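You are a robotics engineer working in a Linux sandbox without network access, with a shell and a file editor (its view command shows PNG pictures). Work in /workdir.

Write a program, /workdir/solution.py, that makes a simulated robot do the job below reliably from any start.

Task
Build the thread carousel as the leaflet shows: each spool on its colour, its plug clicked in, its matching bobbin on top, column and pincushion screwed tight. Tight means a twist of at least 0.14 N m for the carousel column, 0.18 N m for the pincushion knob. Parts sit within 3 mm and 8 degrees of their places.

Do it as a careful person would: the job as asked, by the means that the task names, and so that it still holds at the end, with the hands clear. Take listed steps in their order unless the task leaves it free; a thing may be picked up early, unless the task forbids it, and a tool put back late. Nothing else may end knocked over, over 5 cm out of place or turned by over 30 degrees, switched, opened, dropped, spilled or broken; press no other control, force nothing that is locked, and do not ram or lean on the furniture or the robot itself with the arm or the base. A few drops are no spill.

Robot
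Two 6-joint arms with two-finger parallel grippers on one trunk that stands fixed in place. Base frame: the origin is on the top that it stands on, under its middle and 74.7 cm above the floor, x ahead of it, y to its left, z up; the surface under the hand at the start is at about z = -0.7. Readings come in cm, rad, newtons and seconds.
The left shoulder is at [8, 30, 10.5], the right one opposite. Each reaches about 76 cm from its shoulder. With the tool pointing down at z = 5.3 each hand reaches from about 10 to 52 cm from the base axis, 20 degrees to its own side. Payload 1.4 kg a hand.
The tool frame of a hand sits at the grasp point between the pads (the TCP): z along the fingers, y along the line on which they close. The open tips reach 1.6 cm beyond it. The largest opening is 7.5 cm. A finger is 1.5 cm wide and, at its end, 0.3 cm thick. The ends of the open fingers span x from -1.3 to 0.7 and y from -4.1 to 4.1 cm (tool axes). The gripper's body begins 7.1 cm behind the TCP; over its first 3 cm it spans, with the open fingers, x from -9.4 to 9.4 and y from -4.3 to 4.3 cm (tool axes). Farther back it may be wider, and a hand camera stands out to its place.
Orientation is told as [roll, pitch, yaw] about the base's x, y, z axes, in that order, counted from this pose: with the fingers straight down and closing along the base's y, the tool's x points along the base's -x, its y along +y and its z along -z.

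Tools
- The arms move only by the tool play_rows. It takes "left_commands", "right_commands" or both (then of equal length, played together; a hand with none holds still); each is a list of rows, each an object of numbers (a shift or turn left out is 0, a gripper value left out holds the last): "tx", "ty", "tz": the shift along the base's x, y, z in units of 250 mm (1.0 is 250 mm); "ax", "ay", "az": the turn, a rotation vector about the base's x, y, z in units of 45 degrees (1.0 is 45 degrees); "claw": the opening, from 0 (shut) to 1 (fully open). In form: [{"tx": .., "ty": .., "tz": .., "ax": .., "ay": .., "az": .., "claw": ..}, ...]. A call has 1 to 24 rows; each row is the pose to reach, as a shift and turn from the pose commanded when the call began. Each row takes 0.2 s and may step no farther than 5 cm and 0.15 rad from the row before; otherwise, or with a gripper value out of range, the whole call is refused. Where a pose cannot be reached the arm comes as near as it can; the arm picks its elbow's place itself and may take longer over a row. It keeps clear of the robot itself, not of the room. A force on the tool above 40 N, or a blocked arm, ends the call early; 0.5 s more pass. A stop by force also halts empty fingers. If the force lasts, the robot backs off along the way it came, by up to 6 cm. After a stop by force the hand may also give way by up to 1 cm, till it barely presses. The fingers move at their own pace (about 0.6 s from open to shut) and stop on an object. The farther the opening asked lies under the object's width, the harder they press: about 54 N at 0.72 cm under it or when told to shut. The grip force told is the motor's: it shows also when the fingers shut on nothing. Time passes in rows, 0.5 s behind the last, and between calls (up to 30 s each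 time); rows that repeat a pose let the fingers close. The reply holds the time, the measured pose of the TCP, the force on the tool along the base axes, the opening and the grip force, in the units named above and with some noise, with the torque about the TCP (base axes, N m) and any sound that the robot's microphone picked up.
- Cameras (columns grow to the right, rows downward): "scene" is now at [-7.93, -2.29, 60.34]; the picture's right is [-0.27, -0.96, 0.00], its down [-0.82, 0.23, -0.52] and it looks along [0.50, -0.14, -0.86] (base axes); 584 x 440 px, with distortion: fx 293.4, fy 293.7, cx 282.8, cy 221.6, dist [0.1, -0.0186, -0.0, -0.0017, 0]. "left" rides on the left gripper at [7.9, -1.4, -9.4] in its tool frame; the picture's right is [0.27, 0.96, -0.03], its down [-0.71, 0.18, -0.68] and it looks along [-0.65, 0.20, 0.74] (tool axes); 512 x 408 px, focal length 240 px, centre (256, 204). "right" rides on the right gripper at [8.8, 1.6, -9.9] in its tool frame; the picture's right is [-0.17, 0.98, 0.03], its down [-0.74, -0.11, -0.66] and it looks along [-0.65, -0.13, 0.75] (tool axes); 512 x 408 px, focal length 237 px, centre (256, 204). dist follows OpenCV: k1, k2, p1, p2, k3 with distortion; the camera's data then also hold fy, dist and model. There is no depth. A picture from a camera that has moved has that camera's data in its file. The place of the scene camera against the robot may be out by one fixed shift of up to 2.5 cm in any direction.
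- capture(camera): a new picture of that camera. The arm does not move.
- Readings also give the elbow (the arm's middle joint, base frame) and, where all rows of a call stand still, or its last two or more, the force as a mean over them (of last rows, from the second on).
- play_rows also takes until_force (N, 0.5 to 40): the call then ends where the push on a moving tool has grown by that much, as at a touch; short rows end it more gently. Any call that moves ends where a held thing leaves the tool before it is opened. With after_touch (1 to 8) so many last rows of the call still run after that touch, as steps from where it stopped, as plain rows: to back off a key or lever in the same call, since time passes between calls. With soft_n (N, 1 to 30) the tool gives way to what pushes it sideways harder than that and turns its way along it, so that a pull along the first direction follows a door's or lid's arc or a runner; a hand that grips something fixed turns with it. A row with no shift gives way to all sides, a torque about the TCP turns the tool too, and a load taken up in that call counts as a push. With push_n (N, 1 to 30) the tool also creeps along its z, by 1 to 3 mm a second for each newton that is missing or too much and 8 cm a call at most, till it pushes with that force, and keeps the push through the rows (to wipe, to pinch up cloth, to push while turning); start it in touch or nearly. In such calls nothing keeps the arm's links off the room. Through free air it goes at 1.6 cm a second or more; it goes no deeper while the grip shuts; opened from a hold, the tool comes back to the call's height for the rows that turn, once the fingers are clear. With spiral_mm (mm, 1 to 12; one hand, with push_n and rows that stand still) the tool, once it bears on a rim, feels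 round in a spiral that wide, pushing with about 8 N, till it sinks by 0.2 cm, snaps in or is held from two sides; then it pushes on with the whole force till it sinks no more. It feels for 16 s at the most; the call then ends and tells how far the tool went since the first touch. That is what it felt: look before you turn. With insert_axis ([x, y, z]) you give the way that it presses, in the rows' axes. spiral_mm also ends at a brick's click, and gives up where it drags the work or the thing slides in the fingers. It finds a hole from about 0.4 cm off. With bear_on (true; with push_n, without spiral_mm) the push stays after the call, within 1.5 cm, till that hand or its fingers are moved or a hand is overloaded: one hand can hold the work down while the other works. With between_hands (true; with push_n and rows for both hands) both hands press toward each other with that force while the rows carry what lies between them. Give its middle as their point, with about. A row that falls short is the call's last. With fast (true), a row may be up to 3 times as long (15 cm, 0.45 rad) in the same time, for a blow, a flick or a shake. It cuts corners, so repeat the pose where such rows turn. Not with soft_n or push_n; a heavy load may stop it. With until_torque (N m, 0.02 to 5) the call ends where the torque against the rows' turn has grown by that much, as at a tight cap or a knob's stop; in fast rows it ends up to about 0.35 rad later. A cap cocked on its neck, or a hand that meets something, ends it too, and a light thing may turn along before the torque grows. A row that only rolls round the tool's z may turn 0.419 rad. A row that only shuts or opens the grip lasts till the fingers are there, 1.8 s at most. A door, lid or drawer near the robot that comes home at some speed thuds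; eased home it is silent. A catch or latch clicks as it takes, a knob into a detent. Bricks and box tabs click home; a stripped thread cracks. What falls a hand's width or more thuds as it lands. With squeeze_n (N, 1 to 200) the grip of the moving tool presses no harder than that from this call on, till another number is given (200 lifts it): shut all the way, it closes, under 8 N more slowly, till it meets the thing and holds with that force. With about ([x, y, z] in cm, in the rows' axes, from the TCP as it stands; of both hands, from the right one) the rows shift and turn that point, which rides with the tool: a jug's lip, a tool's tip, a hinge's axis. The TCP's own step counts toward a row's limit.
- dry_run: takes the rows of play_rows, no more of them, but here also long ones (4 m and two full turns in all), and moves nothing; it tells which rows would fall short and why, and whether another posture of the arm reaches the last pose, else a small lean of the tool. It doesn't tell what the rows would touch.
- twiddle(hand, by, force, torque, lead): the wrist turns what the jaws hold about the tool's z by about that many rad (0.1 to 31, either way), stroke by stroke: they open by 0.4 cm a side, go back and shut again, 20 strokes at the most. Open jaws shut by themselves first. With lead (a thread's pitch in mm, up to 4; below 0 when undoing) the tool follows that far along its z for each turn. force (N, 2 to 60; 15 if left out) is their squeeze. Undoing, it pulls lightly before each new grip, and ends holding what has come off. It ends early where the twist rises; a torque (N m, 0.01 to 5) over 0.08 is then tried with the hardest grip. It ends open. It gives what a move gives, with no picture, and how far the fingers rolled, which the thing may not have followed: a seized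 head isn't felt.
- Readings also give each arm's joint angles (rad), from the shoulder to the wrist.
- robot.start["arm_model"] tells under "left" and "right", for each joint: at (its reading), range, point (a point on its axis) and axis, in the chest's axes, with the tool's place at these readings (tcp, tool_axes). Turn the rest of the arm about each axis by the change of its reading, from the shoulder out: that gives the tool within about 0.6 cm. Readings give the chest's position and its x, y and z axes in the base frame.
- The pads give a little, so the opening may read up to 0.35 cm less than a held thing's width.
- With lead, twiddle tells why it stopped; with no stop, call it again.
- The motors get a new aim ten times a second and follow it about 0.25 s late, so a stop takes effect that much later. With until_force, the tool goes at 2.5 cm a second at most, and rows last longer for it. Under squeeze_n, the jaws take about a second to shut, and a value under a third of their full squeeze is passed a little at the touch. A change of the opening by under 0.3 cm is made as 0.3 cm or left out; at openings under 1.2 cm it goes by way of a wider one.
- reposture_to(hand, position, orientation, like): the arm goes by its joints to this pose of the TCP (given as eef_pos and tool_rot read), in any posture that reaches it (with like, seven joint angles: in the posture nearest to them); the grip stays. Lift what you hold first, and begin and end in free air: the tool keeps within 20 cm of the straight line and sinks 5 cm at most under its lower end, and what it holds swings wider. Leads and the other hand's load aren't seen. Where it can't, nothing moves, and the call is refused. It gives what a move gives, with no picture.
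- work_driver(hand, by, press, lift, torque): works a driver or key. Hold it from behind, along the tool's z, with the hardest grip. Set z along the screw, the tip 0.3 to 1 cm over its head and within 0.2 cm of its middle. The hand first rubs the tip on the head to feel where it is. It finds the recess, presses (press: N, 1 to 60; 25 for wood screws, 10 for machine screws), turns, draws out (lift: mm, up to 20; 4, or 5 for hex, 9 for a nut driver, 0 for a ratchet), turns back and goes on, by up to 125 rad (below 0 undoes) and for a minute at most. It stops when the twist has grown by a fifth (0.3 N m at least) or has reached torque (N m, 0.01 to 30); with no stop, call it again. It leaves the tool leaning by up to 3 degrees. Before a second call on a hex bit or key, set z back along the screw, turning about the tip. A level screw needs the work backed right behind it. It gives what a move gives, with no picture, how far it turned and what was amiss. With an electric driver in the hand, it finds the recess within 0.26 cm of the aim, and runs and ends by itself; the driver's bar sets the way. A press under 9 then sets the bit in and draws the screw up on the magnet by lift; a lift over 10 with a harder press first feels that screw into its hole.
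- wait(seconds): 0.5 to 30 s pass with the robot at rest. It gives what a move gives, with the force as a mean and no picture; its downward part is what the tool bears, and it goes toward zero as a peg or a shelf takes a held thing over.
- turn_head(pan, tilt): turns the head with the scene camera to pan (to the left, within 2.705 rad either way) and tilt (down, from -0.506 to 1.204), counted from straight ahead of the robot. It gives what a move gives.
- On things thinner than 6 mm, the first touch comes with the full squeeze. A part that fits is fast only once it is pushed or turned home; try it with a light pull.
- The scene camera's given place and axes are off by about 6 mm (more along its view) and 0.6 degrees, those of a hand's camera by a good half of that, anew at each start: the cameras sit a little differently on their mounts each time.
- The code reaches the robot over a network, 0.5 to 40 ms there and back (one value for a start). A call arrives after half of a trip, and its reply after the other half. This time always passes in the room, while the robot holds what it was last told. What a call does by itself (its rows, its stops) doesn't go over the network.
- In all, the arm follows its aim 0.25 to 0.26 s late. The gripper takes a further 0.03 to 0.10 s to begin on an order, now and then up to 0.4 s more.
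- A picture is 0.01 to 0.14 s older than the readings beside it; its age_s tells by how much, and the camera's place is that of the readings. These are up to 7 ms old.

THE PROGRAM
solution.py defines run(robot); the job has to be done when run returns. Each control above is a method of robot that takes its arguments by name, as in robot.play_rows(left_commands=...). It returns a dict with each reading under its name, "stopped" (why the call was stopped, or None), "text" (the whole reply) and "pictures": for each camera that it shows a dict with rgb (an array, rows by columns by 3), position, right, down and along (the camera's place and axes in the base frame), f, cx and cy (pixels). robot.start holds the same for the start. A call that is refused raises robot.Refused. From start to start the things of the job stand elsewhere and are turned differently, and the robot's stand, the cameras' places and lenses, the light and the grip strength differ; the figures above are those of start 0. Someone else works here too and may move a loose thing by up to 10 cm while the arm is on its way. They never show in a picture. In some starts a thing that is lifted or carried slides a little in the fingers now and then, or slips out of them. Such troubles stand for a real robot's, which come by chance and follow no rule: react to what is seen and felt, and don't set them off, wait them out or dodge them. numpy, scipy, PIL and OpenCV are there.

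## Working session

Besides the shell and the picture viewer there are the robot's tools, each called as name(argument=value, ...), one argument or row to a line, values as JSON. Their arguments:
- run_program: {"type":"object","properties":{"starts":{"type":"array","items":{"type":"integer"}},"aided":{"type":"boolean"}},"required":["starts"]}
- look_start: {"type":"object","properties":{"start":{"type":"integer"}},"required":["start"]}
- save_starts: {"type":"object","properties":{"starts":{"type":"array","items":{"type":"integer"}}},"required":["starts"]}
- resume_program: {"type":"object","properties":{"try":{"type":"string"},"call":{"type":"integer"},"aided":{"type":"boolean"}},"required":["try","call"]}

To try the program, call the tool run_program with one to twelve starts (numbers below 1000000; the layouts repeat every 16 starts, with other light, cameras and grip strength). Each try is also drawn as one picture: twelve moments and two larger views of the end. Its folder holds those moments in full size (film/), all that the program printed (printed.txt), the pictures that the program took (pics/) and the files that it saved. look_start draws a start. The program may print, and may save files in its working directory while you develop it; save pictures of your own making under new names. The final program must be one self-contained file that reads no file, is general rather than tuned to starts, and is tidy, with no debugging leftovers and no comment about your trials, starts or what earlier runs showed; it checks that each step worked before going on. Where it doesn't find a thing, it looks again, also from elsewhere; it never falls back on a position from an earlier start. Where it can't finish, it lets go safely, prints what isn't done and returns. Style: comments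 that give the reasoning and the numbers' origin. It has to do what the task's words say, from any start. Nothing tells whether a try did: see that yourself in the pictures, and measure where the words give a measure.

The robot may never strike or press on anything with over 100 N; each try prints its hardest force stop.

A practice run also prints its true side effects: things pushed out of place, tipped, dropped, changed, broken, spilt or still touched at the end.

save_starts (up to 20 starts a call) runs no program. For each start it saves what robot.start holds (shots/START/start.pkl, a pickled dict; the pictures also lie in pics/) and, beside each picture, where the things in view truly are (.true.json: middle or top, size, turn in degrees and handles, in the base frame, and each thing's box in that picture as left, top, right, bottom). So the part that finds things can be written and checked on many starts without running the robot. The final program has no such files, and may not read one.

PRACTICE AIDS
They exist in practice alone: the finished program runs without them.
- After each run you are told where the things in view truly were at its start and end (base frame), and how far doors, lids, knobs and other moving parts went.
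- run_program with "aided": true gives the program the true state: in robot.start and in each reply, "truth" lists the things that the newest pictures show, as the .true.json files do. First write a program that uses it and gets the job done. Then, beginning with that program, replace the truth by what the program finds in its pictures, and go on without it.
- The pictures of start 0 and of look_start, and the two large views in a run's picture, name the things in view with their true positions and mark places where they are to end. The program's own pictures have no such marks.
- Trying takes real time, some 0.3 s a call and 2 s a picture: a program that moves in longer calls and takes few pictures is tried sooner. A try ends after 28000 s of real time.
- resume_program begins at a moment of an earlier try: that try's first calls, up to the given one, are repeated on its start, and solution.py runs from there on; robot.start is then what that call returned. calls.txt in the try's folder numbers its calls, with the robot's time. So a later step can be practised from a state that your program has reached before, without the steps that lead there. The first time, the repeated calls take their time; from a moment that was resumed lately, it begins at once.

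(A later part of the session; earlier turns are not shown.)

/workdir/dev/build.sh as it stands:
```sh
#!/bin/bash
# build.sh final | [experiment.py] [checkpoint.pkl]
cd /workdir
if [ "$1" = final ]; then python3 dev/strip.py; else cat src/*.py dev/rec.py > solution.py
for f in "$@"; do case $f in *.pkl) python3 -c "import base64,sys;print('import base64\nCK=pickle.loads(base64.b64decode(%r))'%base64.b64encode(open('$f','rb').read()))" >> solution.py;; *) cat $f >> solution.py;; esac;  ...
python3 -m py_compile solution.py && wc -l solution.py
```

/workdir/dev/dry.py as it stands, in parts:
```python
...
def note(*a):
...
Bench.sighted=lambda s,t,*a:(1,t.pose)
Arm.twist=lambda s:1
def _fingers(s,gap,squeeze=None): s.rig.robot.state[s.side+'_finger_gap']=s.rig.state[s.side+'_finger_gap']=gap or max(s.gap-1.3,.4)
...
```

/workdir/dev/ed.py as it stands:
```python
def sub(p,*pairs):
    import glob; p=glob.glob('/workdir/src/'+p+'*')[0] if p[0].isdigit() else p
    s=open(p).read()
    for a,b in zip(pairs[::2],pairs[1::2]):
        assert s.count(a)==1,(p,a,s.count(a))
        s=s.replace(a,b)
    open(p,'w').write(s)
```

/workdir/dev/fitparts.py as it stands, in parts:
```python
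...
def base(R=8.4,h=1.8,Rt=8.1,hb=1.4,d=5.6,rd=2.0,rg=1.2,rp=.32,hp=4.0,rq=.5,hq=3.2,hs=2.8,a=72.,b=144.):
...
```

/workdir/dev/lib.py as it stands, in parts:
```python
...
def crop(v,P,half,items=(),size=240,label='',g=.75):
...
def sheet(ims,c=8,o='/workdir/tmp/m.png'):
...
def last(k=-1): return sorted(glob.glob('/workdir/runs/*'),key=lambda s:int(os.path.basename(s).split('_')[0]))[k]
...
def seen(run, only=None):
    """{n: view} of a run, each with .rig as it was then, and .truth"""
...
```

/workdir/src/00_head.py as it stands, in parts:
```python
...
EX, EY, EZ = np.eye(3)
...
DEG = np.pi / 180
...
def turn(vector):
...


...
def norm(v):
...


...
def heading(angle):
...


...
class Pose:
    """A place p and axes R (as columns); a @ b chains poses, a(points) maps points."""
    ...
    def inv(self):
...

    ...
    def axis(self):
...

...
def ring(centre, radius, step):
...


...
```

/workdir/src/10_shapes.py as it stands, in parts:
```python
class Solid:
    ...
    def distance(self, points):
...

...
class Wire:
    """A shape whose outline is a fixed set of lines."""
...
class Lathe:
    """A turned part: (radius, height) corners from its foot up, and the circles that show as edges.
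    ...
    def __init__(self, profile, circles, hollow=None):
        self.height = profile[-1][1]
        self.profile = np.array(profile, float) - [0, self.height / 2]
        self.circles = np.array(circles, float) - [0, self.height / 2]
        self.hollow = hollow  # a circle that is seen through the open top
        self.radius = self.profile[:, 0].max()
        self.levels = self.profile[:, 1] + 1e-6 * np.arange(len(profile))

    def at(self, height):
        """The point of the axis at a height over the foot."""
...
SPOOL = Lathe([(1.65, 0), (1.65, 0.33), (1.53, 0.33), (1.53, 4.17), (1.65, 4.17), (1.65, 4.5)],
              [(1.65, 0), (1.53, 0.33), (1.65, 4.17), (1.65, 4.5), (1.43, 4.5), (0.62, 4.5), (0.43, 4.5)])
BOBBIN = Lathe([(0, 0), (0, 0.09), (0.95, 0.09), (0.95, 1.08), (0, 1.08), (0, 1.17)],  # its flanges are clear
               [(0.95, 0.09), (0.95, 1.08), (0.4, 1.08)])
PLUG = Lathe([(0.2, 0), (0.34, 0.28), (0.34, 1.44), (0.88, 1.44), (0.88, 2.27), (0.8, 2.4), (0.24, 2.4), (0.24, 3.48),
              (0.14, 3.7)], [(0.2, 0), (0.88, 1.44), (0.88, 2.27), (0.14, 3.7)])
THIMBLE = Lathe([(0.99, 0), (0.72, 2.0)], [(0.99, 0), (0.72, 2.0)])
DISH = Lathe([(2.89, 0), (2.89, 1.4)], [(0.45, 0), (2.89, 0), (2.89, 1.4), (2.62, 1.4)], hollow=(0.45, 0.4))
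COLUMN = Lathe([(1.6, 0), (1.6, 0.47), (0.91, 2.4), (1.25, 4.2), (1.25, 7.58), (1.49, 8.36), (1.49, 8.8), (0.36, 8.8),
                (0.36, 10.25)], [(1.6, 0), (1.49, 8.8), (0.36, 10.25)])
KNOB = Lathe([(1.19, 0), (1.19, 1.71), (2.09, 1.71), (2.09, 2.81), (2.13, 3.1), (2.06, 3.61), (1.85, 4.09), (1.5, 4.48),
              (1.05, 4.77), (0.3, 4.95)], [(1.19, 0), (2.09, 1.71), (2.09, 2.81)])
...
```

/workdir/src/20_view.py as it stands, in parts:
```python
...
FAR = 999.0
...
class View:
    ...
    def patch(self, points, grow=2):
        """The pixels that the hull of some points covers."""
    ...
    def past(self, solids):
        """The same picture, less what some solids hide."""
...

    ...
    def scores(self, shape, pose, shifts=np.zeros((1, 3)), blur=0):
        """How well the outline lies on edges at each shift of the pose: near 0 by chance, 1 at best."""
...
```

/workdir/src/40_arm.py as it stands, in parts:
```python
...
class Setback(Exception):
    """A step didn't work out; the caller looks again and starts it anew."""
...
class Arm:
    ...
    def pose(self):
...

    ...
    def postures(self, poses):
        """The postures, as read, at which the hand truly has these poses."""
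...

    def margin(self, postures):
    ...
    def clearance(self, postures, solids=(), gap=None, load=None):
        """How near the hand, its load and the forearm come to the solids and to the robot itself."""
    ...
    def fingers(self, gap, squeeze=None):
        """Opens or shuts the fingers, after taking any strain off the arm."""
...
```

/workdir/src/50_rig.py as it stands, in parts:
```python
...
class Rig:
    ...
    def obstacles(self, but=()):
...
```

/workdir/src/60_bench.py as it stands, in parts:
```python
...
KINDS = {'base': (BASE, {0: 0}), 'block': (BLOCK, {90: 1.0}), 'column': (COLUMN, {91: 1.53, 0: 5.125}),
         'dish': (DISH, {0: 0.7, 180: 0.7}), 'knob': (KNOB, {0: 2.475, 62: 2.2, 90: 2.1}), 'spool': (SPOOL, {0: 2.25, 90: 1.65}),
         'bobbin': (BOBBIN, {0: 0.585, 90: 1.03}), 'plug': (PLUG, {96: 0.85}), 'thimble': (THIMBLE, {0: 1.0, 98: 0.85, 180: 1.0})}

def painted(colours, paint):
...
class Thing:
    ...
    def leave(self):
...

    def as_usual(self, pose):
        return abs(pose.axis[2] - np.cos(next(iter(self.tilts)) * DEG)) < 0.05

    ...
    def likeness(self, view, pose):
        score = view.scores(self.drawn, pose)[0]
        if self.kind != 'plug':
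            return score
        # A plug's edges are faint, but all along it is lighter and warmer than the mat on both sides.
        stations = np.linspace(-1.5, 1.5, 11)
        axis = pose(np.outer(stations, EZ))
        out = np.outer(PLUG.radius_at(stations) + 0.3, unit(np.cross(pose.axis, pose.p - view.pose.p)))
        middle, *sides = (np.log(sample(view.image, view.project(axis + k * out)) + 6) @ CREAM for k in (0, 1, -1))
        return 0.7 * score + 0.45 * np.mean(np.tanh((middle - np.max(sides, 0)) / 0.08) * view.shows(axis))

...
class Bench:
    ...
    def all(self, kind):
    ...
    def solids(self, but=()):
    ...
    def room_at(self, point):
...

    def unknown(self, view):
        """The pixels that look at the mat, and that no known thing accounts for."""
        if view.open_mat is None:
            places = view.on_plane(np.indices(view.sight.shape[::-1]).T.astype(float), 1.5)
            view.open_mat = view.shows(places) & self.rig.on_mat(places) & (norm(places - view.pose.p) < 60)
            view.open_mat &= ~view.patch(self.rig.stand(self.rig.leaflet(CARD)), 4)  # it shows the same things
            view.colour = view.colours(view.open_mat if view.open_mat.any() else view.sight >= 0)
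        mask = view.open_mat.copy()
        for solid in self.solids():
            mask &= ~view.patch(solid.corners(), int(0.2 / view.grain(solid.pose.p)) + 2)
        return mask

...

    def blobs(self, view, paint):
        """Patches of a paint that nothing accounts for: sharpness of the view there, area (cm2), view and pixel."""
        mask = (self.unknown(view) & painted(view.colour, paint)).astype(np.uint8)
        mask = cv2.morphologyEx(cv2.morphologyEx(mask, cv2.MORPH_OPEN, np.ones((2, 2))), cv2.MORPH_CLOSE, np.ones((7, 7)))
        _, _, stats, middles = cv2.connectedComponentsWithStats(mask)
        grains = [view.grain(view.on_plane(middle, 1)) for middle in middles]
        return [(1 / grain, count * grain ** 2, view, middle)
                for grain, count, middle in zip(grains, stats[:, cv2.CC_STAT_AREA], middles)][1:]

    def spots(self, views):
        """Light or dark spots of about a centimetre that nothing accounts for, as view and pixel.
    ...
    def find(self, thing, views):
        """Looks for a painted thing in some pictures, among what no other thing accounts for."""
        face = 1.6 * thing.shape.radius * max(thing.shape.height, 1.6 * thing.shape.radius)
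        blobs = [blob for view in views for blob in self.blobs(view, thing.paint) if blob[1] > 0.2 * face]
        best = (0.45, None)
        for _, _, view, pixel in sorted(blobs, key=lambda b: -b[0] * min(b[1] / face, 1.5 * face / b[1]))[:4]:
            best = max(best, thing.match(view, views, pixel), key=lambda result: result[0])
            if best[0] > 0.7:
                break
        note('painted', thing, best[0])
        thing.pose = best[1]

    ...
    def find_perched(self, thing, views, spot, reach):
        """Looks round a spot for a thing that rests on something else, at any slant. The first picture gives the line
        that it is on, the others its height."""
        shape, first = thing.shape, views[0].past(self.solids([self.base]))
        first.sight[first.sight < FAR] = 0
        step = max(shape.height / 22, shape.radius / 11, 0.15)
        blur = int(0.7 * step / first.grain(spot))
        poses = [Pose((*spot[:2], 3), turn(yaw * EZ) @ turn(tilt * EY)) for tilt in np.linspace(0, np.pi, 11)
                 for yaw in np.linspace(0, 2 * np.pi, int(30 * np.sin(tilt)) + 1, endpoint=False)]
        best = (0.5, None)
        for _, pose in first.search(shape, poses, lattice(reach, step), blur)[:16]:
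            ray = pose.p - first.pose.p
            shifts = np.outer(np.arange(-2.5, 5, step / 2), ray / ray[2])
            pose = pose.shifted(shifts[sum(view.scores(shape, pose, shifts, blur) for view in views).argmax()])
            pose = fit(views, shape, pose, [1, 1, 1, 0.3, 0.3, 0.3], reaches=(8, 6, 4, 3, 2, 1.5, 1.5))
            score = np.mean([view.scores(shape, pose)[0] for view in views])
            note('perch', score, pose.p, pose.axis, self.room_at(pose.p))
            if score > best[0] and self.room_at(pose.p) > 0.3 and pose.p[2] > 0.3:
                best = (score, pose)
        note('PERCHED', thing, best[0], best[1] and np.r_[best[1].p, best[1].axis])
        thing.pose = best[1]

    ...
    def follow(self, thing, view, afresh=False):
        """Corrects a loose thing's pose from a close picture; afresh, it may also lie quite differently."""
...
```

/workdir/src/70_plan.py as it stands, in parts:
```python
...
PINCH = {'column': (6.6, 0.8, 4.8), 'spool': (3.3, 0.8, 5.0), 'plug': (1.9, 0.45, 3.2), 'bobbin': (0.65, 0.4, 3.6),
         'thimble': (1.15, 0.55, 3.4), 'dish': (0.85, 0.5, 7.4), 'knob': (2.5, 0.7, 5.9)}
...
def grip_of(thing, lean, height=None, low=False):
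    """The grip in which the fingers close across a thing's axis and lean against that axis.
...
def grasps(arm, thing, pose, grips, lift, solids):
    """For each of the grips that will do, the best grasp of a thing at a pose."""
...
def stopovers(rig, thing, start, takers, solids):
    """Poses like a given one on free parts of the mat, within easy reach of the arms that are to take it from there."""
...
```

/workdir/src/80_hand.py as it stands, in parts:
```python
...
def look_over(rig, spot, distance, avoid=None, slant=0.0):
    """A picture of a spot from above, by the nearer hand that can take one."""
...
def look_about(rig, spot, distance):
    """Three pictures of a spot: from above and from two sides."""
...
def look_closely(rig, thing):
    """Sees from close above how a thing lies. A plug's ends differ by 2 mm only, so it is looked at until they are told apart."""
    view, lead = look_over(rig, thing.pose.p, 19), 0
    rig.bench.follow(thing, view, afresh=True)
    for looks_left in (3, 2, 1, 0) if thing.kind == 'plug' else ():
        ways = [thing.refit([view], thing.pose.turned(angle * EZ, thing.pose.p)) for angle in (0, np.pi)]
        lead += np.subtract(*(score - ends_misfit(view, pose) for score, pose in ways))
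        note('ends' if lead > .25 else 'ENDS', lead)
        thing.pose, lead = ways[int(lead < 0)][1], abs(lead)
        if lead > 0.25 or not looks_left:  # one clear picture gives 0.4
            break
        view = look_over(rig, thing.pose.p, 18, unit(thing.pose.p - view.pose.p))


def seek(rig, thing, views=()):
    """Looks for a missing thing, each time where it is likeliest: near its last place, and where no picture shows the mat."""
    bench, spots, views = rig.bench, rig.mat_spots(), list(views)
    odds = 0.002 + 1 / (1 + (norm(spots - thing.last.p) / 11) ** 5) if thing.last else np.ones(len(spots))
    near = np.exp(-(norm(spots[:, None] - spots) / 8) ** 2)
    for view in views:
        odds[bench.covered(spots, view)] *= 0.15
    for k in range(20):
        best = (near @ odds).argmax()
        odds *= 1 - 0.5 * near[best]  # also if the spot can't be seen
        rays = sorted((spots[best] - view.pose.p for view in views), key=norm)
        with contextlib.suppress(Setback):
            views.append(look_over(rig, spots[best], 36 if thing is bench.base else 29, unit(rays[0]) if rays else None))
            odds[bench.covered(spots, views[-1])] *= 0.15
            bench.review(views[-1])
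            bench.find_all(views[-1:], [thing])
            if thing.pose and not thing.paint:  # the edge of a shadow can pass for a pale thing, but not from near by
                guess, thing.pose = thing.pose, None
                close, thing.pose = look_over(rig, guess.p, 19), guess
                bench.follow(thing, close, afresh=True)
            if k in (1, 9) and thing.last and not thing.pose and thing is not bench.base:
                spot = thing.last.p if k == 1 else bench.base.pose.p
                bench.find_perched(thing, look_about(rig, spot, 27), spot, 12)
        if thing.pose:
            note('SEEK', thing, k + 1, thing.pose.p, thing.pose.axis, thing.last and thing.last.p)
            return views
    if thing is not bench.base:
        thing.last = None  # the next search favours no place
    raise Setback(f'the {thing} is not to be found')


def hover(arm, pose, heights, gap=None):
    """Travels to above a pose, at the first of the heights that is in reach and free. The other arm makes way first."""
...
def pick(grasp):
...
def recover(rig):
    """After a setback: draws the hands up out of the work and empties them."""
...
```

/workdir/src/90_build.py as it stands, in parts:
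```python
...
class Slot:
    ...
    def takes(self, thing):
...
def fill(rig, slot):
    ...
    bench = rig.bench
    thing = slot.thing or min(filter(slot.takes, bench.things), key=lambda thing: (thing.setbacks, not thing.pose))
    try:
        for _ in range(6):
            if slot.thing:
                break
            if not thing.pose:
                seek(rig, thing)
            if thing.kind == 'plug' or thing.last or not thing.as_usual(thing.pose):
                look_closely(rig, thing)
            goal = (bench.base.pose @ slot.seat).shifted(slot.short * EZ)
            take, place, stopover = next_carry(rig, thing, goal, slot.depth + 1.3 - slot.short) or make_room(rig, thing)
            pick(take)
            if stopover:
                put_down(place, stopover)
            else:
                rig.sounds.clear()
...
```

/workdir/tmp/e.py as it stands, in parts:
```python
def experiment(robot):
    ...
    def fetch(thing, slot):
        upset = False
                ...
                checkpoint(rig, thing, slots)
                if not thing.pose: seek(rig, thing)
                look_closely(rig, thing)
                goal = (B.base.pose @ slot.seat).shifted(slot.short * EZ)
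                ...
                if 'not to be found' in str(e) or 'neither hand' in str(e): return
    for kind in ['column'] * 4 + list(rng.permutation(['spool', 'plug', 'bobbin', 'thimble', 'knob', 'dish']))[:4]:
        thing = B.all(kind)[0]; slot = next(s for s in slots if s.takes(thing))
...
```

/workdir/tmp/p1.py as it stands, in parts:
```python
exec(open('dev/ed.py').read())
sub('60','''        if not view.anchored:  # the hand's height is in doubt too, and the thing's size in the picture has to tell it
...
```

View /workdir/tmp/m.png

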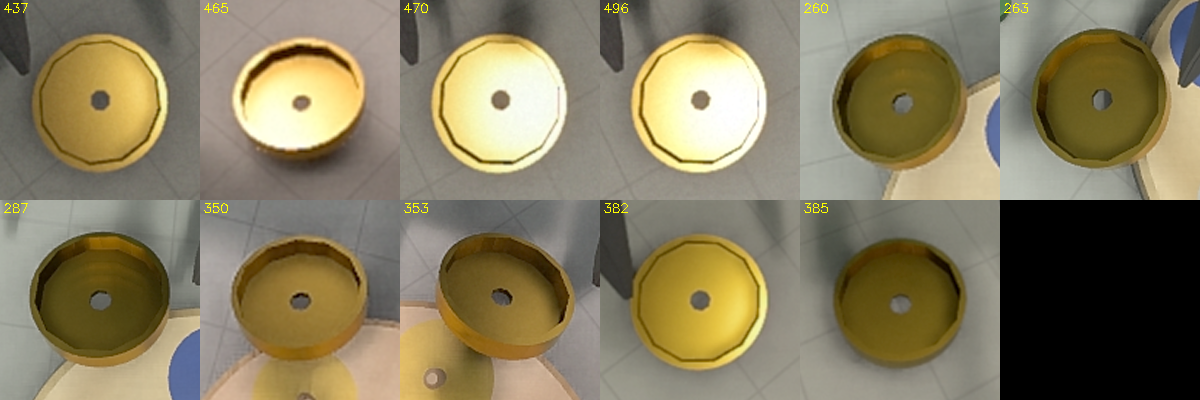

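```bash
cd /workdir && cat > tmp/p.py <<'E'
exec(open('dev/ed.py').read())
sub('10', """        self.levels = self.profile[:, 1] + 1e-6 * np.arange(len(profile))
""", """        self.levels = self.profile[:, 1] + 1e-6 * np.arange(len(profile))
        self.skin = np.vstack([ring(z * EZ, r, 0.5)[0] for r, z in self.profile])
""", """COLUMN = Lathe(""", """DISH_WALL = Wire([ring(0.7 * EZ, 2.62, 0.3)])
COLUMN = Lathe(""")
sub('60', """'dish': (DISH, {0: 0.7, 180: 0.7}), 'knob': (KNOB, {0: 2.475, 62: 2.2, 90: 2.1}), 'spool': (SPOOL, {0: 2.25, 90: 1.65}),
         'bobbin': (BOBBIN, {0: 0.585, 90: 1.03}), 'plug': (PLUG, {96: 0.85}), 'thimble': (THIMBLE, {0: 1.0, 98: 0.85, 180: 1.0})}""",
"""'dish': (DISH, {0: 0.7, 90: 2.89, 180: 0.7}), 'knob': (KNOB, {0: 2.475, 62: 2.2, 90: 2.1, 180: 2.475}),
         'spool': (SPOOL, {0: 2.25, 90: 1.65}), 'bobbin': (BOBBIN, {0: 0.585, 90: 1.03}), 'plug': (PLUG, {96: 0.85}),
         'thimble': (THIMBLE, {0: 1.0, 98: 0.85})}""",
"""    def as_usual(self, pose):""", '''    def coloured(self, colours):
        """Which colours may be its own. A knob that has fallen may show just its wooden underside."""
        return painted(colours, self.paint) | painted(colours, 'brown') & (self.kind == 'knob' and self.setbacks > 0)

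    def as_usual(self, pose):''',
"""        if self.kind != 'plug':
            return score
""", """        if self.kind == 'dish' and pose.axis[2] < -0.9:  # upside down, its wall doesn't show
            return score - 0.6 * max(view.scores(DISH_WALL, Pose(pose.p))[0], 0)
        if self.kind != 'plug':
            return score
""",
"""    def unknown(self, view):""", '''    def overlap(self, thing, pose):
        """How deep a thing at a pose would reach into the mat or the other things."""
        skin = pose(thing.shape.skin)
        return -min(skin[:, 2].min(), *(solid.distance(skin).min() for solid in self.solids([thing])), FAR)

    def unknown(self, view):''',
'''    def blobs(self, view, paint):
        """Patches of a paint that''', '''    def blobs(self, view, thing):
        """Patches of a thing's paint that''',
"(self.unknown(view) & painted(view.colour, paint))", "(self.unknown(view) & thing.coloured(view.colour))",
"self.blobs(view, thing.paint)", "self.blobs(view, thing)",
"""        poses = [Pose((*spot[:2], 3), turn(yaw * EZ) @ turn(tilt * EY)) for tilt in np.linspace(0, np.pi, 11)
""", """        tilts = np.arange(6 if thing.kind in ('spool', 'bobbin') else 11) * 18 * DEG  # these two have no top and bottom
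        poses = [Pose((*spot[:2], 3), turn(yaw * EZ) @ turn(tilt * EY)) for tilt in tilts
""",
"""            if score > best[0] and self.room_at(pose.p) > 0.3 and pose.p[2] > 0.3:
                best = (score, pose)
""", """            if score > best[0] and self.room_at(pose.p) > 0.3 and self.overlap(thing, pose) < 0.8:
                if not thing.paint or thing.coloured(first.colour[first.patch(pose(shape.skin), 0)]).mean() > 0.2:
                    best = (score, pose)
""",
"""        shape, first = thing.shape, views[0].past(self.solids([self.base]))
""", """        self.unknown(views[0])
        shape, first = thing.shape, views[0].past(self.solids([self.base]))
""")
sub('80', """    rig.bench.follow(thing, view, afresh=True)
""", """    rig.bench.follow(thing, view, afresh=True)
    if rig.bench.overlap(thing, thing.pose) > 0.5:  # it can't be lying so, but it may lean on what is there
        thing.leave()
        rig.bench.find_perched(thing, look_about(rig, thing.last.p, 21), thing.last.p, 3)
        if not thing.pose:
            raise Setback(f'the {thing} is not where it seemed to be')
""",
"""    odds = 0.002 + 1 / (1 + (norm(spots - thing.last.p) / 11) ** 5) if thing.last else np.ones(len(spots))
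""", """    last = thing.last
    odds = 0.002 + 1 / (1 + (norm(spots - last.p) / 11) ** 5) if last else np.ones(len(spots))
    perches = {1: last, 4: bench.base.pose, 12: bench.base.pose} if last and thing.kind in PINCH else {}
""",
"""        with contextlib.suppress(Setback):
            views.append(look_over(rig, spots[best]""", """        try:
            views.append(look_over(rig, spots[best]""",
"""            if thing.pose and not thing.paint:  # the edge of a shadow can pass for a pale thing, but not from near by
                guess, thing.pose = thing.pose, None
                close, thing.pose = look_over(rig, guess.p, 19), guess
                bench.follow(thing, close, afresh=True)
            if k in (1, 9) and thing.last and not thing.pose and thing is not bench.base:
                spot = thing.last.p if k == 1 else bench.base.pose.p
                bench.find_perched(thing, look_about(rig, spot, 27), spot, 12)
""", """            if thing.pose and thing.kind in PINCH and (last or not thing.paint):
                look_closely(rig, thing)  # the edge of a shadow can pass for a pale thing, but not from near by
        except Setback:
            thing.pose, thing.last = None, last
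        if perches.get(k) and not thing.pose:  # it may have fallen onto something
            with contextlib.suppress(Setback):
                bench.find_perched(thing, look_about(rig, perches[k].p, 27), perches[k].p, 12)
""")
sub('90', """            if thing.kind == 'plug' or thing.last""", """            elif thing.kind == 'plug' or thing.last""")
E
python3 tmp/p.py; sed -n 1,109p src/20_view.py
```

```text
# ---------------------------------------------------------------- pictures

FAR = 999.0


def sample(image, uv, mode=cv2.INTER_LINEAR):
    """An image's values at pixel places of any shape; zero outside it."""
    if not uv.size:
        return np.zeros(uv.shape[:-1] + image.shape[2:])
    flat = uv.reshape(-1, uv.shape[-2] if uv.ndim > 1 else 1, 2).astype(np.float32)
    return cv2.remap(image, flat, None, mode).reshape(uv.shape[:-1] + image.shape[2:])


class View:
    """One picture with the camera's pose, and the fitting of known outlines to its edges."""

    def __init__(self, picture):
        self.picture, self.rgb = picture, np.asarray(picture['rgb'])
        self.f = picture['f']
        self.centre = np.array([picture['cx'], picture['cy']]) - 0.5  # counted from the first pixel's middle
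        self.pose = Pose(picture['position'], Rotation.from_matrix(
            np.array([picture['right'], picture['down'], picture['along']]).T).as_matrix())
        if 'dist' in picture:
            lens = np.array([[self.f, 0, self.centre[0]], [0, picture['fy'], self.centre[1]], [0, 0, 1]])
            plain = lens.copy()
            plain[1, 1] = self.f
            self.rgb = cv2.undistort(self.rgb, lens, np.asarray(picture['dist'], float), None, plain)
        self.image = cv2.GaussianBlur(self.rgb.astype(np.float32), (0, 0), 0.7)
        self.sight = self.frame()  # how far each pixel sees before something is in the way
        self.arm, self.posture, self.anchored = None, None, False  # anchored: its pose comes from the mat's lines
        self.open_mat, self.colour = None, None
        # Edges as doubled-angle vectors: an outline scores where edges run along it, and clutter cancels.
        # Their length saturates at about 2 % contrast a pixel, so that a part in shadow counts in full.
        gy, gx = np.gradient(self.image, axis=(0, 1))
        field = np.dstack([(gx * gx - gy * gy).mean(2), 2 * (gx * gy).mean(2)])
        faint = 0.8 + 0.016 * cv2.blur(self.image.mean(2), (5, 5))
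        self.edges = field / (norm(field) + faint ** 2)[..., None]
        self.blurred = {0: self.edges}

    def frame(self):
        return np.pad(np.full(np.subtract(self.rgb.shape[:2], 6), FAR, np.float32), 3)

    def project(self, points):
        local = (np.asarray(points) - self.pose.p) @ self.pose.R
        return self.centre + self.f * local[..., :2] / np.maximum(local[..., 2:], 0.05)

    def rays(self, uv):
        """Directions through pixels, in the camera's own axes."""
        return np.concatenate([(uv - self.centre) / self.f, np.ones(uv.shape[:-1] + (1,))], -1)

    def on_plane(self, uv, height):
        d = self.rays(uv) @ self.pose.R.T
        return self.pose.p + d * (height - self.pose.p[2]) / np.minimum(d[..., 2:], -1e-3)

    def grain(self, point):
        """The size of a pixel at a point, in cm."""
        return max((point - self.pose.p) @ self.pose.axis, 1.0) / self.f

    def shows(self, points):
        depth = (points - self.pose.p) @ self.pose.axis
        return (depth > 1) & (depth < sample(self.sight, self.project(points), cv2.INTER_NEAREST))

    def patch(self, points, grow=2):
        """The pixels that the hull of some points covers."""
        mask = np.zeros(self.sight.shape, np.uint8)
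        depth = (points - self.pose.p) @ self.pose.axis - 1
        front = depth > 0
        if front.any():
            share = (depth[front, None] / (depth[front, None] - depth[~front]))[..., None]
            cuts = points[front, None] * (1 - share) + points[~front] * share  # where the hull passes the lens
            uv = self.project(np.vstack([points[front], cuts.reshape(-1, 3)]))
            hull = cv2.convexHull(np.round(uv).astype(np.int32))
            cv2.fillConvexPoly(mask, hull, 1)
            cv2.polylines(mask, [hull], True, 1, 2 * grow + 1)
        return mask > 0

    def screen(self, points):
        """Notes that a body with these corners hides what is behind its middle."""
        mask = self.patch(points, 1)
        self.sight[mask] = np.minimum(self.sight[mask], (points.mean(0) - self.pose.p) @ self.pose.axis + 0.5)

    def past(self, solids):
        """The same picture, less what some solids hide."""
        view = copy.copy(self)
        view.sight = self.sight.copy()
        for solid in solids:
            view.screen(solid.corners())
        return view

    def past_load(self):
        arm = self.arm
        return self.past(arm.held.shape.solids(self.pose @ arm.camera.inv @ arm.grip) if arm.held else ())

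    def trace(self, shape, pose):
        """A shape's outline: its points in space and in the picture, and the picture's normals to it."""
        points, tangents = shape.outline(pose.inv(self.pose.p), self.grain(pose.p))
        points, tangents = pose(points), tangents @ pose.R.T
        uv = self.project(points)
        along = unit(self.project(points + 0.01 * tangents) - uv)
        return points, uv, along[:, ::-1] * [1, -1]

    def share(self, shape, pose):
        """How much of a shape's outline is in sight."""
        if unit(pose.p - self.pose.p) @ self.pose.axis < 0.2:
            return 0
        points = self.trace(shape, pose)[0]
        return self.shows(points).mean() if len(points) else 0
```

```bash
cd /workdir && cat > tmp/p.py <<'E'
s=open('tmp/e.py').read()
s=s.replace("""                if not thing.pose: seek(rig, thing)
                look_closely(rig, thing)""","""                if not thing.pose: seek(rig, thing)
                else: look_closely(rig, thing)""")
s=s[:s.index("    for kind in ['column']")]+'''    jobs = [('dish', 9.3, 1), ('dish', 0, -1), ('knob', 0, -1), ('thimble', 3, 1), ('bobbin', 3, 1), ('thimble', 0, 0), ('knob', 0, 0)]
    for k in rng.permutation(len(jobs)):
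        kind, r, up = jobs[k]
        thing = B.all(kind)[0]; slot = next(s for s in slots if s.takes(thing))
        if getattr(thing, 'stuck', 0): continue
        try:
            recover(rig)
            if not thing.pose: seek(rig, thing)
            solids = rig.obstacles([thing])
            G = [g for a in rig.arms for g in grasps(a, thing, thing.pose, [grip_of(thing, l) for l in ((-50, -40, 40, 50) if up < 0 else (0, -20))], 3, solids).values()]
            if not G: note('NOGRIP', kind); continue
            take = min(G, key=lambda g: g.cost + .1 * norm(g.arm.foot - B.base.pose.p) * (r > 0)); arm = take.arm; pick(take)
            if r: spots = [B.base.pose.p + r * heading(a) for a in np.arange(12) * .52]
            else: spots = [p.p * [1, 1, 0] for p in stopovers(rig, thing, thing.last, [arm], solids)][:3]
            H = []
            while len(H) < 3000:
                R = Rotation.random(random_state=rng).as_matrix()
                if abs(R[2, 2] - up) < (.05, .03, .45)[up]: H.append(Pose(spots[rng.integers(len(spots))] + rng.uniform(6 if r else 4, 14) * EZ, R) @ arm.grip.inv)
            Q = arm.postures(H); ok = np.nonzero(arm.margin(Q) > .08)[0]; ok = ok[arm.clearance(Q[ok], solids) > 1.5]
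            if len(ok): hover(arm, min((H[i] for i in ok), key=lambda h: h.p[2]), (0,))
            else: note('NOHOVER')
        except Setback as e: note('NOHOVER', e); continue
        thing.last = Pose((*arm.pose.p[:2], thing.last.p[2]), thing.last.R); arm.held = None; arm.fingers(7.5); thing.setbacks += 1
        note('DROP', thing, r, up, arm.pose.p[2])
        with contextlib.suppress(Setback): look_over(rig, thing.last.p, 29)
        T = [t for t in REC.truth if t['name'].endswith(kind)]
        T = T and min(T, key=lambda t: norm(rig.stand(t['centre']) - thing.last.p))
        note('LIES', T and (rig.stand(T['centre']), T['tilt'], round(norm((rig.stand(T['centre']) - B.base.pose.p)[:2]), 1)))
        thing.stuck = not fetch(thing, slot); note('STUCK' if thing.stuck else 'FETCHED', thing)
'''
open('tmp/e.py','w').write(s)
E
python3 tmp/p.py; python3 dev/dry.py 4 | cut -c1-300; dev/build.sh tmp/e.py
```

```text
2468 solution.pyTraceback (most recent call last):
  File "/workdir/dev/dry.py", line 52, in <module>
    rig,paints=world(run); t0=time.process_time(); job(rig,paints)
                                                   ~~~^^^^^^^^^^^^
  File "/workdir/dev/dry.py", line 45, in job
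    build(rig,leaflet_steps(paints))
    ~~~~~^^^^^^^^^^^^^^^^^^^^^^^^^^^
  File "/workdir/src/90_build.py", line 317, in build
    fill(rig, slot)
    ~~~~^^^^^^^^^^^
  File "/workdir/src/90_build.py", line 276, in fill
    look_closely(rig, thing)
    ~~~~~~~~~~~~^^^^^^^^^^^^
  File "/workdir/src/80_hand.py", line 33, in look_closely
    ways = [thing.refit([view], thing.pose.turned(angle * EZ, thing.pose.p)) for angle in (0, np.pi)]
            ~~~~~~~~~~~^^^^^^^^^^^^^^^^^^^^^^^^^^^^^^^^^^^^^^^^^^^^^^^^^^^^^
  File "/workdir/src/60_bench.py", line 81, in refit
    views = [view for view in views if view.share(self.drawn, pose) > 0.6 * self.shape.least_seen]
                                       ^^^^^^^^^^
AttributeError: 'types.SimpleNamespace' object has no attribute 'share'
```

```bash
cd /workdir && sed -i 's/^Arm.twist=lambda s:1/Arm.twist=lambda s:1\nlook_closely=lambda rig,t:look_over(rig,t.pose.p,19)/' dev/dry.py && python3 dev/dry.py 4 | cut -c1-400
```

```text
L4 rygb 811s cpu29 co2.5r60 Sr-10/210 sp1.1r-20 sp2.3l-20 sp2.4r20 sp1.1l-20 pl3.0r60 pl2.2r60 pl3.4r-100> pl2.2l60 pl3.2r-110> pl2.0l60 bo1.3l-20 bo1.4r-20 bo1.3r-10 bo1.4l-20 th1.4r20 di1.1r-20 kn1.2l-20 Sr-20/145
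```

run_program(
  starts=[100,102,94,95],
  aided=true,
)

```text
start 100: the program ran to its end; ended at 957 s after 582 calls; force stops 0; side effects: none; picture: runs/039_start100/film.png
truly, at the start (base frame, cm): carousel base middle [31.1, -4.9, 2.0], turned -109.0 degrees; red silk spool middle [14.9, 9.1, 2.0], turned -36.0 degrees; red silk bobbin middle [38.0, 33.3, 0.3], turned 157.0 degrees; yellow silk spool middle [29.7, 33.6, 2.0], turned 16.0 degrees; yellow silk bobbin middle [27.1, -16.6, 0.3], turned -14.0 degrees; green silk spool middle [15.4, -27.9, 2.0], turned -28.0 degrees; green silk bobbin middle [27.2, 8.3, 0.3], turned -10.0 degrees; blue silk spool middle [34.4, 13.5, 2.0], turned 153.0 degrees; blue silk bobbin middle [54.2, 25.2, 0.3], turned -83.0 degrees; quilting thimble middle [44.4, -35.2, 0.8], turned -168.0 degrees; brass dish middle [18.7, -15.6, 0.5], turned 18.0 degrees; bobbin plug middle [47.3, -28.6, 0.6], turned 24.0 degrees; bobbin plug middle [39.2, -19.6, 0.6], turned -158.0 degrees; bobbin plug middle [23.0, -28.8, 0.6], turned -52.0 degrees; bobbin plug middle [19.1, 2.2, 0.6], turned 172.0 degrees; carousel column middle [44.9, -6.4, 1.3], turned 131.0 degrees
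truly, at the end (base frame, cm): carousel base middle [31.1, -4.9, 2.0], turned -109.0 degrees; red silk spool middle [14.9, 9.1, 2.0], turned -36.0 degrees; red silk bobbin middle [12.2, -5.1, 0.3], turned 133.0 degrees; yellow silk spool middle [29.7, 33.6, 2.0], turned 16.0 degrees; yellow silk bobbin middle [27.1, -16.6, 0.3], turned -14.0 degrees; green silk spool middle [15.4, -27.9, 2.0], turned -28.0 degrees; green silk bobbin middle [27.2, 8.3, 0.3], turned -10.0 degrees; blue silk spool middle [34.4, 13.5, 2.0], turned 153.0 degrees; blue silk bobbin middle [54.2, 25.2, 0.3], turned -83.0 degrees; quilting thimble middle [29.5, 21.8, 0.6], turned 25.0 degrees; brass dish middle [17.9, -15.2, 0.5], turned 82.0 degrees; bobbin plug middle [47.3, -28.6, 0.6], turned 24.0 degrees; bobbin plug middle [23.0, -28.8, 0.6], turned -52.0 degrees; bobbin plug middle [19.1, 2.2, 0.6], turned 172.0 degrees; carousel column middle [44.9, -6.4, 1.3], turned 131.0 degrees; pincushion knob middle [37.4, 22.5, 2.2], turned 159.0 degrees
real 989 in calls 628 cpu 308 calls 582

start 102: the program ran to its end; ended at 1258 s after 723 calls; force stops 0; side effects: none; picture: runs/039_start102/film.png
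truly, at the start (base frame, cm): carousel base middle [36.7, 15.2, 2.1], turned -107.0 degrees; red silk bobbin middle [26.1, 28.8, 0.5], turned 95.0 degrees; yellow silk spool middle [48.3, 8.1, 2.1], turned 29.0 degrees; yellow silk bobbin middle [45.7, 37.7, 0.5], turned 52.0 degrees; green silk bobbin middle [16.0, 20.4, 0.5], turned -160.0 degrees; blue silk spool middle [47.4, -2.8, 2.1], turned -119.0 degrees; blue silk bobbin middle [48.4, 27.2, 0.5], turned 103.0 degrees; quilting thimble middle [30.3, -3.2, 1.0], turned -21.0 degrees; brass dish middle [38.4, -32.3, 0.6], turned -21.0 degrees; bobbin plug middle [45.8, -14.4, 0.7], turned 129.0 degrees; bobbin plug middle [42.4, -21.5, 0.7], turned -122.0 degrees; bobbin plug middle [34.6, 1.5, 0.7], turned 176.0 degrees; bobbin plug middle [24.0, 1.5, 0.7], turned -154.0 degrees; carousel column middle [15.7, -4.9, 1.4], turned -54.0 degrees; pincushion knob middle [32.8, 44.8, 2.3], turned -146.0 degrees; plug block middle [36.7, -11.6, 0.9], turned -97.0 degrees
truly, at the end (base frame, cm): carousel base middle [36.7, 15.2, 2.1], turned -107.0 degrees; red silk spool middle [24.5, 46.1, 2.1], turned -128.0 degrees; red silk bobbin middle [18.1, 8.9, 0.5], turned 53.0 degrees; yellow silk spool middle [24.1, 8.9, 2.1], turned 14.0 degrees; green silk spool middle [19.5, 38.2, 2.1], turned -78.0 degrees; green silk bobbin middle [16.0, 20.4, 0.5], turned -160.0 degrees; blue silk spool middle [47.4, -2.8, 2.1], turned -119.0 degrees; blue silk bobbin middle [48.4, 27.2, 0.5], turned 103.0 degrees; brass dish middle [33.2, 36.1, 0.6], turned -172.0 degrees; bobbin plug middle [45.8, -14.4, 0.7], turned 129.0 degrees; bobbin plug middle [42.4, -21.5, 0.7], turned -122.0 degrees; bobbin plug middle [34.6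, 1.5, 0.7], turned 176.0 degrees; bobbin plug middle [31.3, -6.9, 0.8], turned -105.0 degrees; carousel column middle [15.7, -4.9, 1.4], turned -54.0 degrees; pincushion knob middle [24.7, -0.4, 2.3], turned -97.0 degrees; plug block middle [36.7, -11.6, 0.9], turned -97.0 degrees
real 1564 in calls 1034 cpu 483 calls 723

start 94: the program ran to its end; ended at 515 s after 360 calls; force stops 0; side effects: tc cushion is still touched; picture: runs/039_start94/film.png
truly, at the start (base frame, cm): carousel base middle [38.4, 1.5, 1.3], turned -115.0 degrees; red silk spool middle [25.7, 10.1, 1.4], turned -177.0 degrees; red silk bobbin middle [44.8, 28.3, -0.3], turned 132.0 degrees; yellow silk spool middle [41.2, 20.0, 1.4], turned 153.0 degrees; yellow silk bobbin middle [34.1, 13.2, -0.3], turned -3.0 degrees; green silk spool middle [57.4, 29.3, 1.4], turned 1.0 degrees; green silk bobbin middle [50.0, -4.0, -0.3], turned 94.0 degrees; blue silk spool middle [52.0, 8.6, 1.4], turned 12.0 degrees; blue silk bobbin middle [46.2, 11.9, -0.3], turned -83.0 degrees; quilting thimble middle [20.2, 5.2, 0.2], turned 18.0 degrees; brass dish middle [52.1, -32.8, -0.2], turned -26.0 degrees; bobbin plug middle [17.8, -20.1, 0.0], turned -73.0 degrees; bobbin plug middle [27.4, -16.9, 0.0], turned -61.0 degrees; bobbin plug middle [23.1, -30.4, 0.0], turned -126.0 degrees; bobbin plug middle [12.9, 2.6, 0.0], turned 100.0 degrees; carousel column middle [40.3, -31.2, 0.7], turned 109.0 degrees
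truly, at the end (base frame, cm): carousel base middle [38.4, 1.5, 1.3], turned -115.0 degrees; red silk spool middle [25.7, 10.1, 1.4], turned -177.0 degrees; green silk spool middle [57.4, 29.3, 1.4], turned 1.0 degrees; green silk bobbin middle [50.0, -4.0, -0.3], turned 94.0 degrees; blue silk spool middle [52.0, 8.6, 1.4], turned 12.0 degrees; blue silk bobbin middle [46.2, 11.9, -0.3], turned -83.0 degrees; quilting thimble middle [5.5, 1.3, 0.0], turned -14.0 degrees; brass dish middle [11.9, -8.5, -0.2], turned -159.0 degrees; bobbin plug middle [17.8, -20.1, 0.0], turned -73.0 degrees; bobbin plug middle [27.4, -16.9, 0.0], turned -61.0 degrees; bobbin plug middle [23.1, -30.4, 0.0], turned -126.0 degrees; bobbin plug middle [20.8, -41.9, 0.0], turned 4.0 degrees; carousel column middle [40.3, -31.2, 0.7], turned 109.0 degrees; pincushion knob middle [20.5, 6.0, 4.2], turned -42.0 degrees; plug block middle [33.0, -22.1, 0.1], turned -106.0 degrees; leaflet middle [64.6, -5.1, 12.4], turned -100.0 degrees
real 466 in calls 323 cpu 121 calls 360

start 95: the program ran to its end; ended at 1151 s after 703 calls; force stops 0; side effects: tc bobbin red is still touched; picture: runs/039_start95/film.png
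truly, at the start (base frame, cm): carousel base middle [27.7, 15.6, 2.0], turned 153.0 degrees; red silk spool middle [8.9, -3.3, 2.0], turned 102.0 degrees; red silk bobbin middle [44.1, 9.4, 0.4], turned 173.0 degrees; yellow silk spool middle [42.3, 33.7, 2.0], turned -61.0 degrees; yellow silk bobbin middle [46.0, 24.0, 0.4], turned -139.0 degrees; green silk spool middle [41.0, 48.2, 2.0], turned -32.0 degrees; green silk bobbin middle [54.3, 13.4, 0.4], turned -169.0 degrees; blue silk spool middle [47.8, 16.2, 2.0], turned 81.0 degrees; blue silk bobbin middle [61.1, 34.6, 0.4], turned 110.0 degrees; quilting thimble middle [36.7, 3.1, 0.9], turned 143.0 degrees; brass dish middle [45.3, -14.1, 0.5], turned -146.0 degrees; bobbin plug middle [32.0, -3.0, 0.6], turned -15.0 degrees; bobbin plug middle [44.8, -34.7, 0.6], turned -159.0 degrees; bobbin plug middle [48.8, -29.9, 0.6], turned -115.0 degrees; bobbin plug middle [24.2, -4.3, 0.6], turned 116.0 degrees; carousel column middle [23.9, -28.5, 1.3], turned -27.0 degrees
truly, at the end (base frame, cm): carousel base middle [27.7, 15.6, 2.0], turned 153.0 degrees; red silk spool middle [8.9, -3.3, 2.0], turned 102.0 degrees; red silk bobbin middle [36.1, 36.0, 3.8], turned -56.0 degrees; yellow silk spool middle [44.8, 33.6, 2.0], turned -67.0 degrees; yellow silk bobbin middle [46.0, 24.0, 0.4], turned -139.0 degrees; green silk spool middle [41.0, 48.2, 2.0], turned -32.0 degrees; green silk bobbin middle [54.3, 13.4, 0.4], turned -169.0 degrees; blue silk spool middle [47.8, 16.2, 2.0], turned 81.0 degrees; blue silk bobbin middle [61.1, 34.6, 0.4], turned 110.0 degrees; quilting thimble middle [32.7, 42.1, 0.7], turned 101.0 degrees; brass dish middle [27.0, 33.0, 0.5], turned -114.0 degrees; bobbin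 plug middle [32.0, -3.0, 0.6], turned -15.0 degrees; bobbin plug middle [44.8, -34.7, 0.6], turned -159.0 degrees; bobbin plug middle [48.8, -29.9, 0.6], turned -115.0 degrees; bobbin plug middle [24.2, -4.3, 0.6], turned 116.0 degrees; carousel column middle [23.9, -28.5, 1.3], turned -27.0 degrees
real 1087 in calls 662 cpu 389 calls 703
```

```bash
cd /workdir && dev/drops 039 | sed 's/ -\?[0-9]*\.[0-9]*\] \[[^|]*|/|/g' | cut -c1-420
```

```text
== 039_start100

 dish 9.3 1 7.3|70 LIES [36.1, -15.2, 1.9], 30, 9.7|85 PERCHED dish .8 [36.2 -15.1 1.8 .2 -.4 .8]|85 SEEK dish 1 [36.2 -15.1|95 FETCHED dish|
 thimble 3 1 7.6|124 LIES [36.1, -9.2, 2.9], 95, 4.9|139 PERCHED thimble .5 None|157 PERCHED thimble .5 None|201 PERCHED thimble .5 [36.2 -9.2 2.8 .9 -.2 .2]|201 SEEK thimble 13 [36.2 -9.2|385 STUCK thimble|
 knob 0 -1 5.8|405 LIES []|411 SEEK knob 1 [38.2 21.6|418  the knob is not where it was|425 SEEK knob 1 [38.2 21.5|432  the knob is not where it was|439 SEEK knob 1 [38.2 21.5|447  the knob is not where it was|454 SEEK knob 1 [38.2 21.5|461  the knob is not where it was|468 SEEK knob 1 [38.2 21.5|475  the knob is not where it was|482 SEEK knob 1 [38.2 21.5|489  the knob is not where it was|496 SEEK knob 1 [38.2 21.5|
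 red bobbin 3 1 7.7|538 LIES [35.3, -6.3, 2.6], 0, 3.2|553 PERCHED red bobbin .8 [35.5 -6.3 2.5 -.0 .0 1.]|553 SEEK red bobbin 2 [35.5 -6.3|566 FETCHED red bobbin|
== 039_start102

 knob 0 0 10.7|65 LIES []|71 SEEK knob 1 [34.2 24.7|83 FETCHED knob|
 red bobbin 3 1 7.3|108 LIES [37.0, 10.2 , 2.7], 0, 3.5|123 PERCHED red bobbin .7 [37.1 10.2 2.5 -.0 .0 1.]|123 SEEK red bobbin 2 [37.1 10.2|135 FETCHED red bobbin|
 thimble 3 1 7.5|161 LIES [44.2, 10.5, 3.0], 95, 5.0|186 PERCHED thimble .5 None|204 PERCHED thimble .5 None|236 SEEK thimble 11 [47.7 18.0|240  the thimble is not where it was|256 PERCHED thimble .5 None|283 PERCHED thimble .5 None|341 PERCHED thimble .5 [44.4 10.6 2.5 .2 .2 -.9]|341 SEEK thimble 13 [44.4 10.6|372 PERCHED thimble .5 None|372  the thimble is not where it seemed to be|387 PERCHED thimble .5 None|408 P
 dish 0 -1 4.4|663 LIES [39.4, -35.0, .8], 0, 47.5|669 SEEK dish 1 [39.6 -35.0|705 FETCHED dish|
== 039_start94

 red bobbin 3 1 7.4|74 LIES [33.9, 13.5, 2.7], 0, 3.5|89 PERCHED red bobbin .8 [34.1 13.4 2.5 -.0 .0 1.]|89 SEEK red bobbin 2 [34.1 13.4|100 FETCHED red bobbin|
 dish 9.3 1 7.6|128 LIES [43.8, 5.8 , 2.0], 33, 9.3|143 PERCHED dish .7 [44.0 5.6 1.8 .5 -.2 .8]|143 SEEK dish 1 [44.0 5.6|155 FETCHED dish|
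 thimble 0 0 9.4|189 LIES [3.2, 4.6, 1.0], 95, 33.1|204 PERCHED thimble .5 None|231 PERCHED thimble .5 None|237 SEEK thimble 6 [3.8 4.6|263  neither hand can carry the thimble|263 STUCK thimble|
 knob 0 0 6.3|295 LIES []|301 SEEK knob 1 [28.6 33.0|313 FETCHED knob|
 knob 0 -1 5.9|341 LIES []|347 SEEK knob 1 [17.4 11.6|360 FETCHED knob|
== 039_start95

 knob 0 0 6.3|70 LIES [29.3, 47.2, 2.5], 144, 25.8|76 SEEK knob 1 [29.4 47.4|89 FETCHED knob|
 knob 0 -1 6.2|129 LIES [24.0, 38.2, 2.1], 90, 15.7|135 SEEK knob 1 [24.2 38.3|173 FETCHED knob|
 thimble 3 1 7.3|205 LIES [22.1 , 25.3, 2.9], 95, 2.7|226 PERCHED thimble .5 None|247 PERCHED thimble .5 None|267 SEEK thimble 9 [21.8 13.5|271  the thimble is not where it was|291 PERCHED thimble .5 None|316 PERCHED thimble .6 [22.2 25.4 2.8 .9 .2 .0]|316 SEEK thimble 5 [22.2 25.4|470 STUCK thimble|482 SEEK dish 1 [42.7 7.1|
 dish 9.3 1 6.7|503 LIES [25.8, 14.4, 1.8], 31, 9.5|518 PERCHED dish .7 [25.9 14.3 1.9 .2 -.4 .8]|518 SEEK dish 1 [25.9 14.3|528 FETCHED dish|
 red bobbin 3 1 7.2|560 LIES [25.5, 19.2, 3.0], 90, 5.5|575 PERCHED red bobbin .5 None|593 PERCHED red bobbin .5 None|627 PERCHED red bobbin .6 [25.6 19.2 3.0 .0 1. -.]|627 SEEK red bobbin 13 [25.6 19.2|631  the red bobbin is not where it was|651 PERCHED red bobbin .5 None|669 PERCHED red bobbin .6 [25.6 19.2 3.0 -.0 -1. .0]|669 SEEK red bobbin 5 [25.6 19.2|703 FETCHED red bobbin|
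```

```bash
cd /workdir && f(){ awk -v a=$2 -v b=$3 '{n=substr($1,2)+0} n>=a&&n<=b' runs/039_start$1/notes.txt | grep -vE "perch |CHECKPOINT|settle|anchor" | sed 's/  */ /g' | cut -c1-120; }; f 100 201 256; echo; f 100 411 425;  cat > tmp/a.py <<'E'
exec(open('dev/lib.py').read())
ims=[]
for run,ns,kind in (('039_start100',range(201,262),'thimble'),('039_start100',range(411,420),'knob')):
  for n,v in seen('runs/'+run,ns).items():
    t=v.rig.bench.all(kind)[0]; a=v.arm; pose=v.pose@a.camera.inv@a.grip if a.held else t.pose or t.last
    T=[x['tilt'] for x in v.truth if x['name'].endswith(kind)]
    ims.append(crop(v,pose.p,3.5,[(t.shape,pose)],label=f'{n} {T}',size=200))
sheet(ims,6)
E
python3 tmp/a.py
```

```text
[201 302s] PERCHED thimble 0.51 [36.25 -9.24 2.8 0.95 -0.21 0.22]
[201 302s] SEEK thimble 13 [36.25 -9.24 2.8 ] [ 0.95 -0.21 0.22] [33.17 -8.4 1. ]
[201 302s] plan thimble 4.467 left 1.375 1.652 52.6 0.982 [32.62 22.52 1.19]
[207 340s] follow thimble 0.515 [0.14 0.43 0. ] 0.363 True
[210 343s] follow thimble 0.518 [ 0.02 -0.03 0. ] 5.855 True
[213 350s] at grasp [0.06 0.02 0.07]
[214 351s] gap 2.05 56.4
[219 357s] SLID thimble 0.352 0.588 [-0.29 -0.02 -0.13] [ 2.5 -0.51 -0.98] 2.05
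[228 369s] follow thimble 0.641 [ 0.26 0.19 -0.34] 25.53 True
[228 369s] plan thimble 23.268 left 0.516 0.456 90.0 0.0 [32.62 22.52 0.85]
[232 393s] follow thimble 0.59 [ 0.03 -0.02 0. ] 0.935 True
[235 397s] follow thimble 0.609 [ 0.01 -0. -0. ] 0.72 True
[237 400s] at grasp [-0.08 0.03 -0.05]
[238 401s] gap 1.78 55.5
[242 404s] grip thimble 0.726 0.726 [0.05 0.01 0.04] [0. 1.67 1.83] 1.78
[251 420s] follow thimble 0.499 [0.11 0.13 0. ] 1.271 True
[251 420s] plan thimble 23.229 left 0.459 0.458 90.0 0.0 [32.62 22.52 0.85]
[255 443s] follow thimble 0.619 [0.01 0.01 0. ] 0.174 True

[411 728s] follow knob 0.926 [-0.09 0.03 -0. ] 0.0 True
[411 728s] SEEK knob 1 [38.23 21.6 2.47] [ 0. -0. 1.] [44.13 20.21 2.47]
[411 728s] plan knob 1.196 left 0.537 0.659 -30.0 0.0 None
[415 735s] follow knob 0.392 [ 0.32 -0.07 0. ] 0.0 True
[418 739s] follow knob 0.288 [-0.68 0.15 -0. ] 0.0 True
[418 739s] SETBACK the knob is not where it was
[422 744s] painted knob 0.927
[425 746s] follow knob 0.939 [-0.01 -0.02 -0. ] 0.0 True
[425 746s] SEEK knob 1 [38.23 21.56 2.47] [ 0. -0. 1.] [38.55 21.52 2.47]
[425 746s] plan knob 1.196 left 0.537 0.659 -30.0 0.0 None
```

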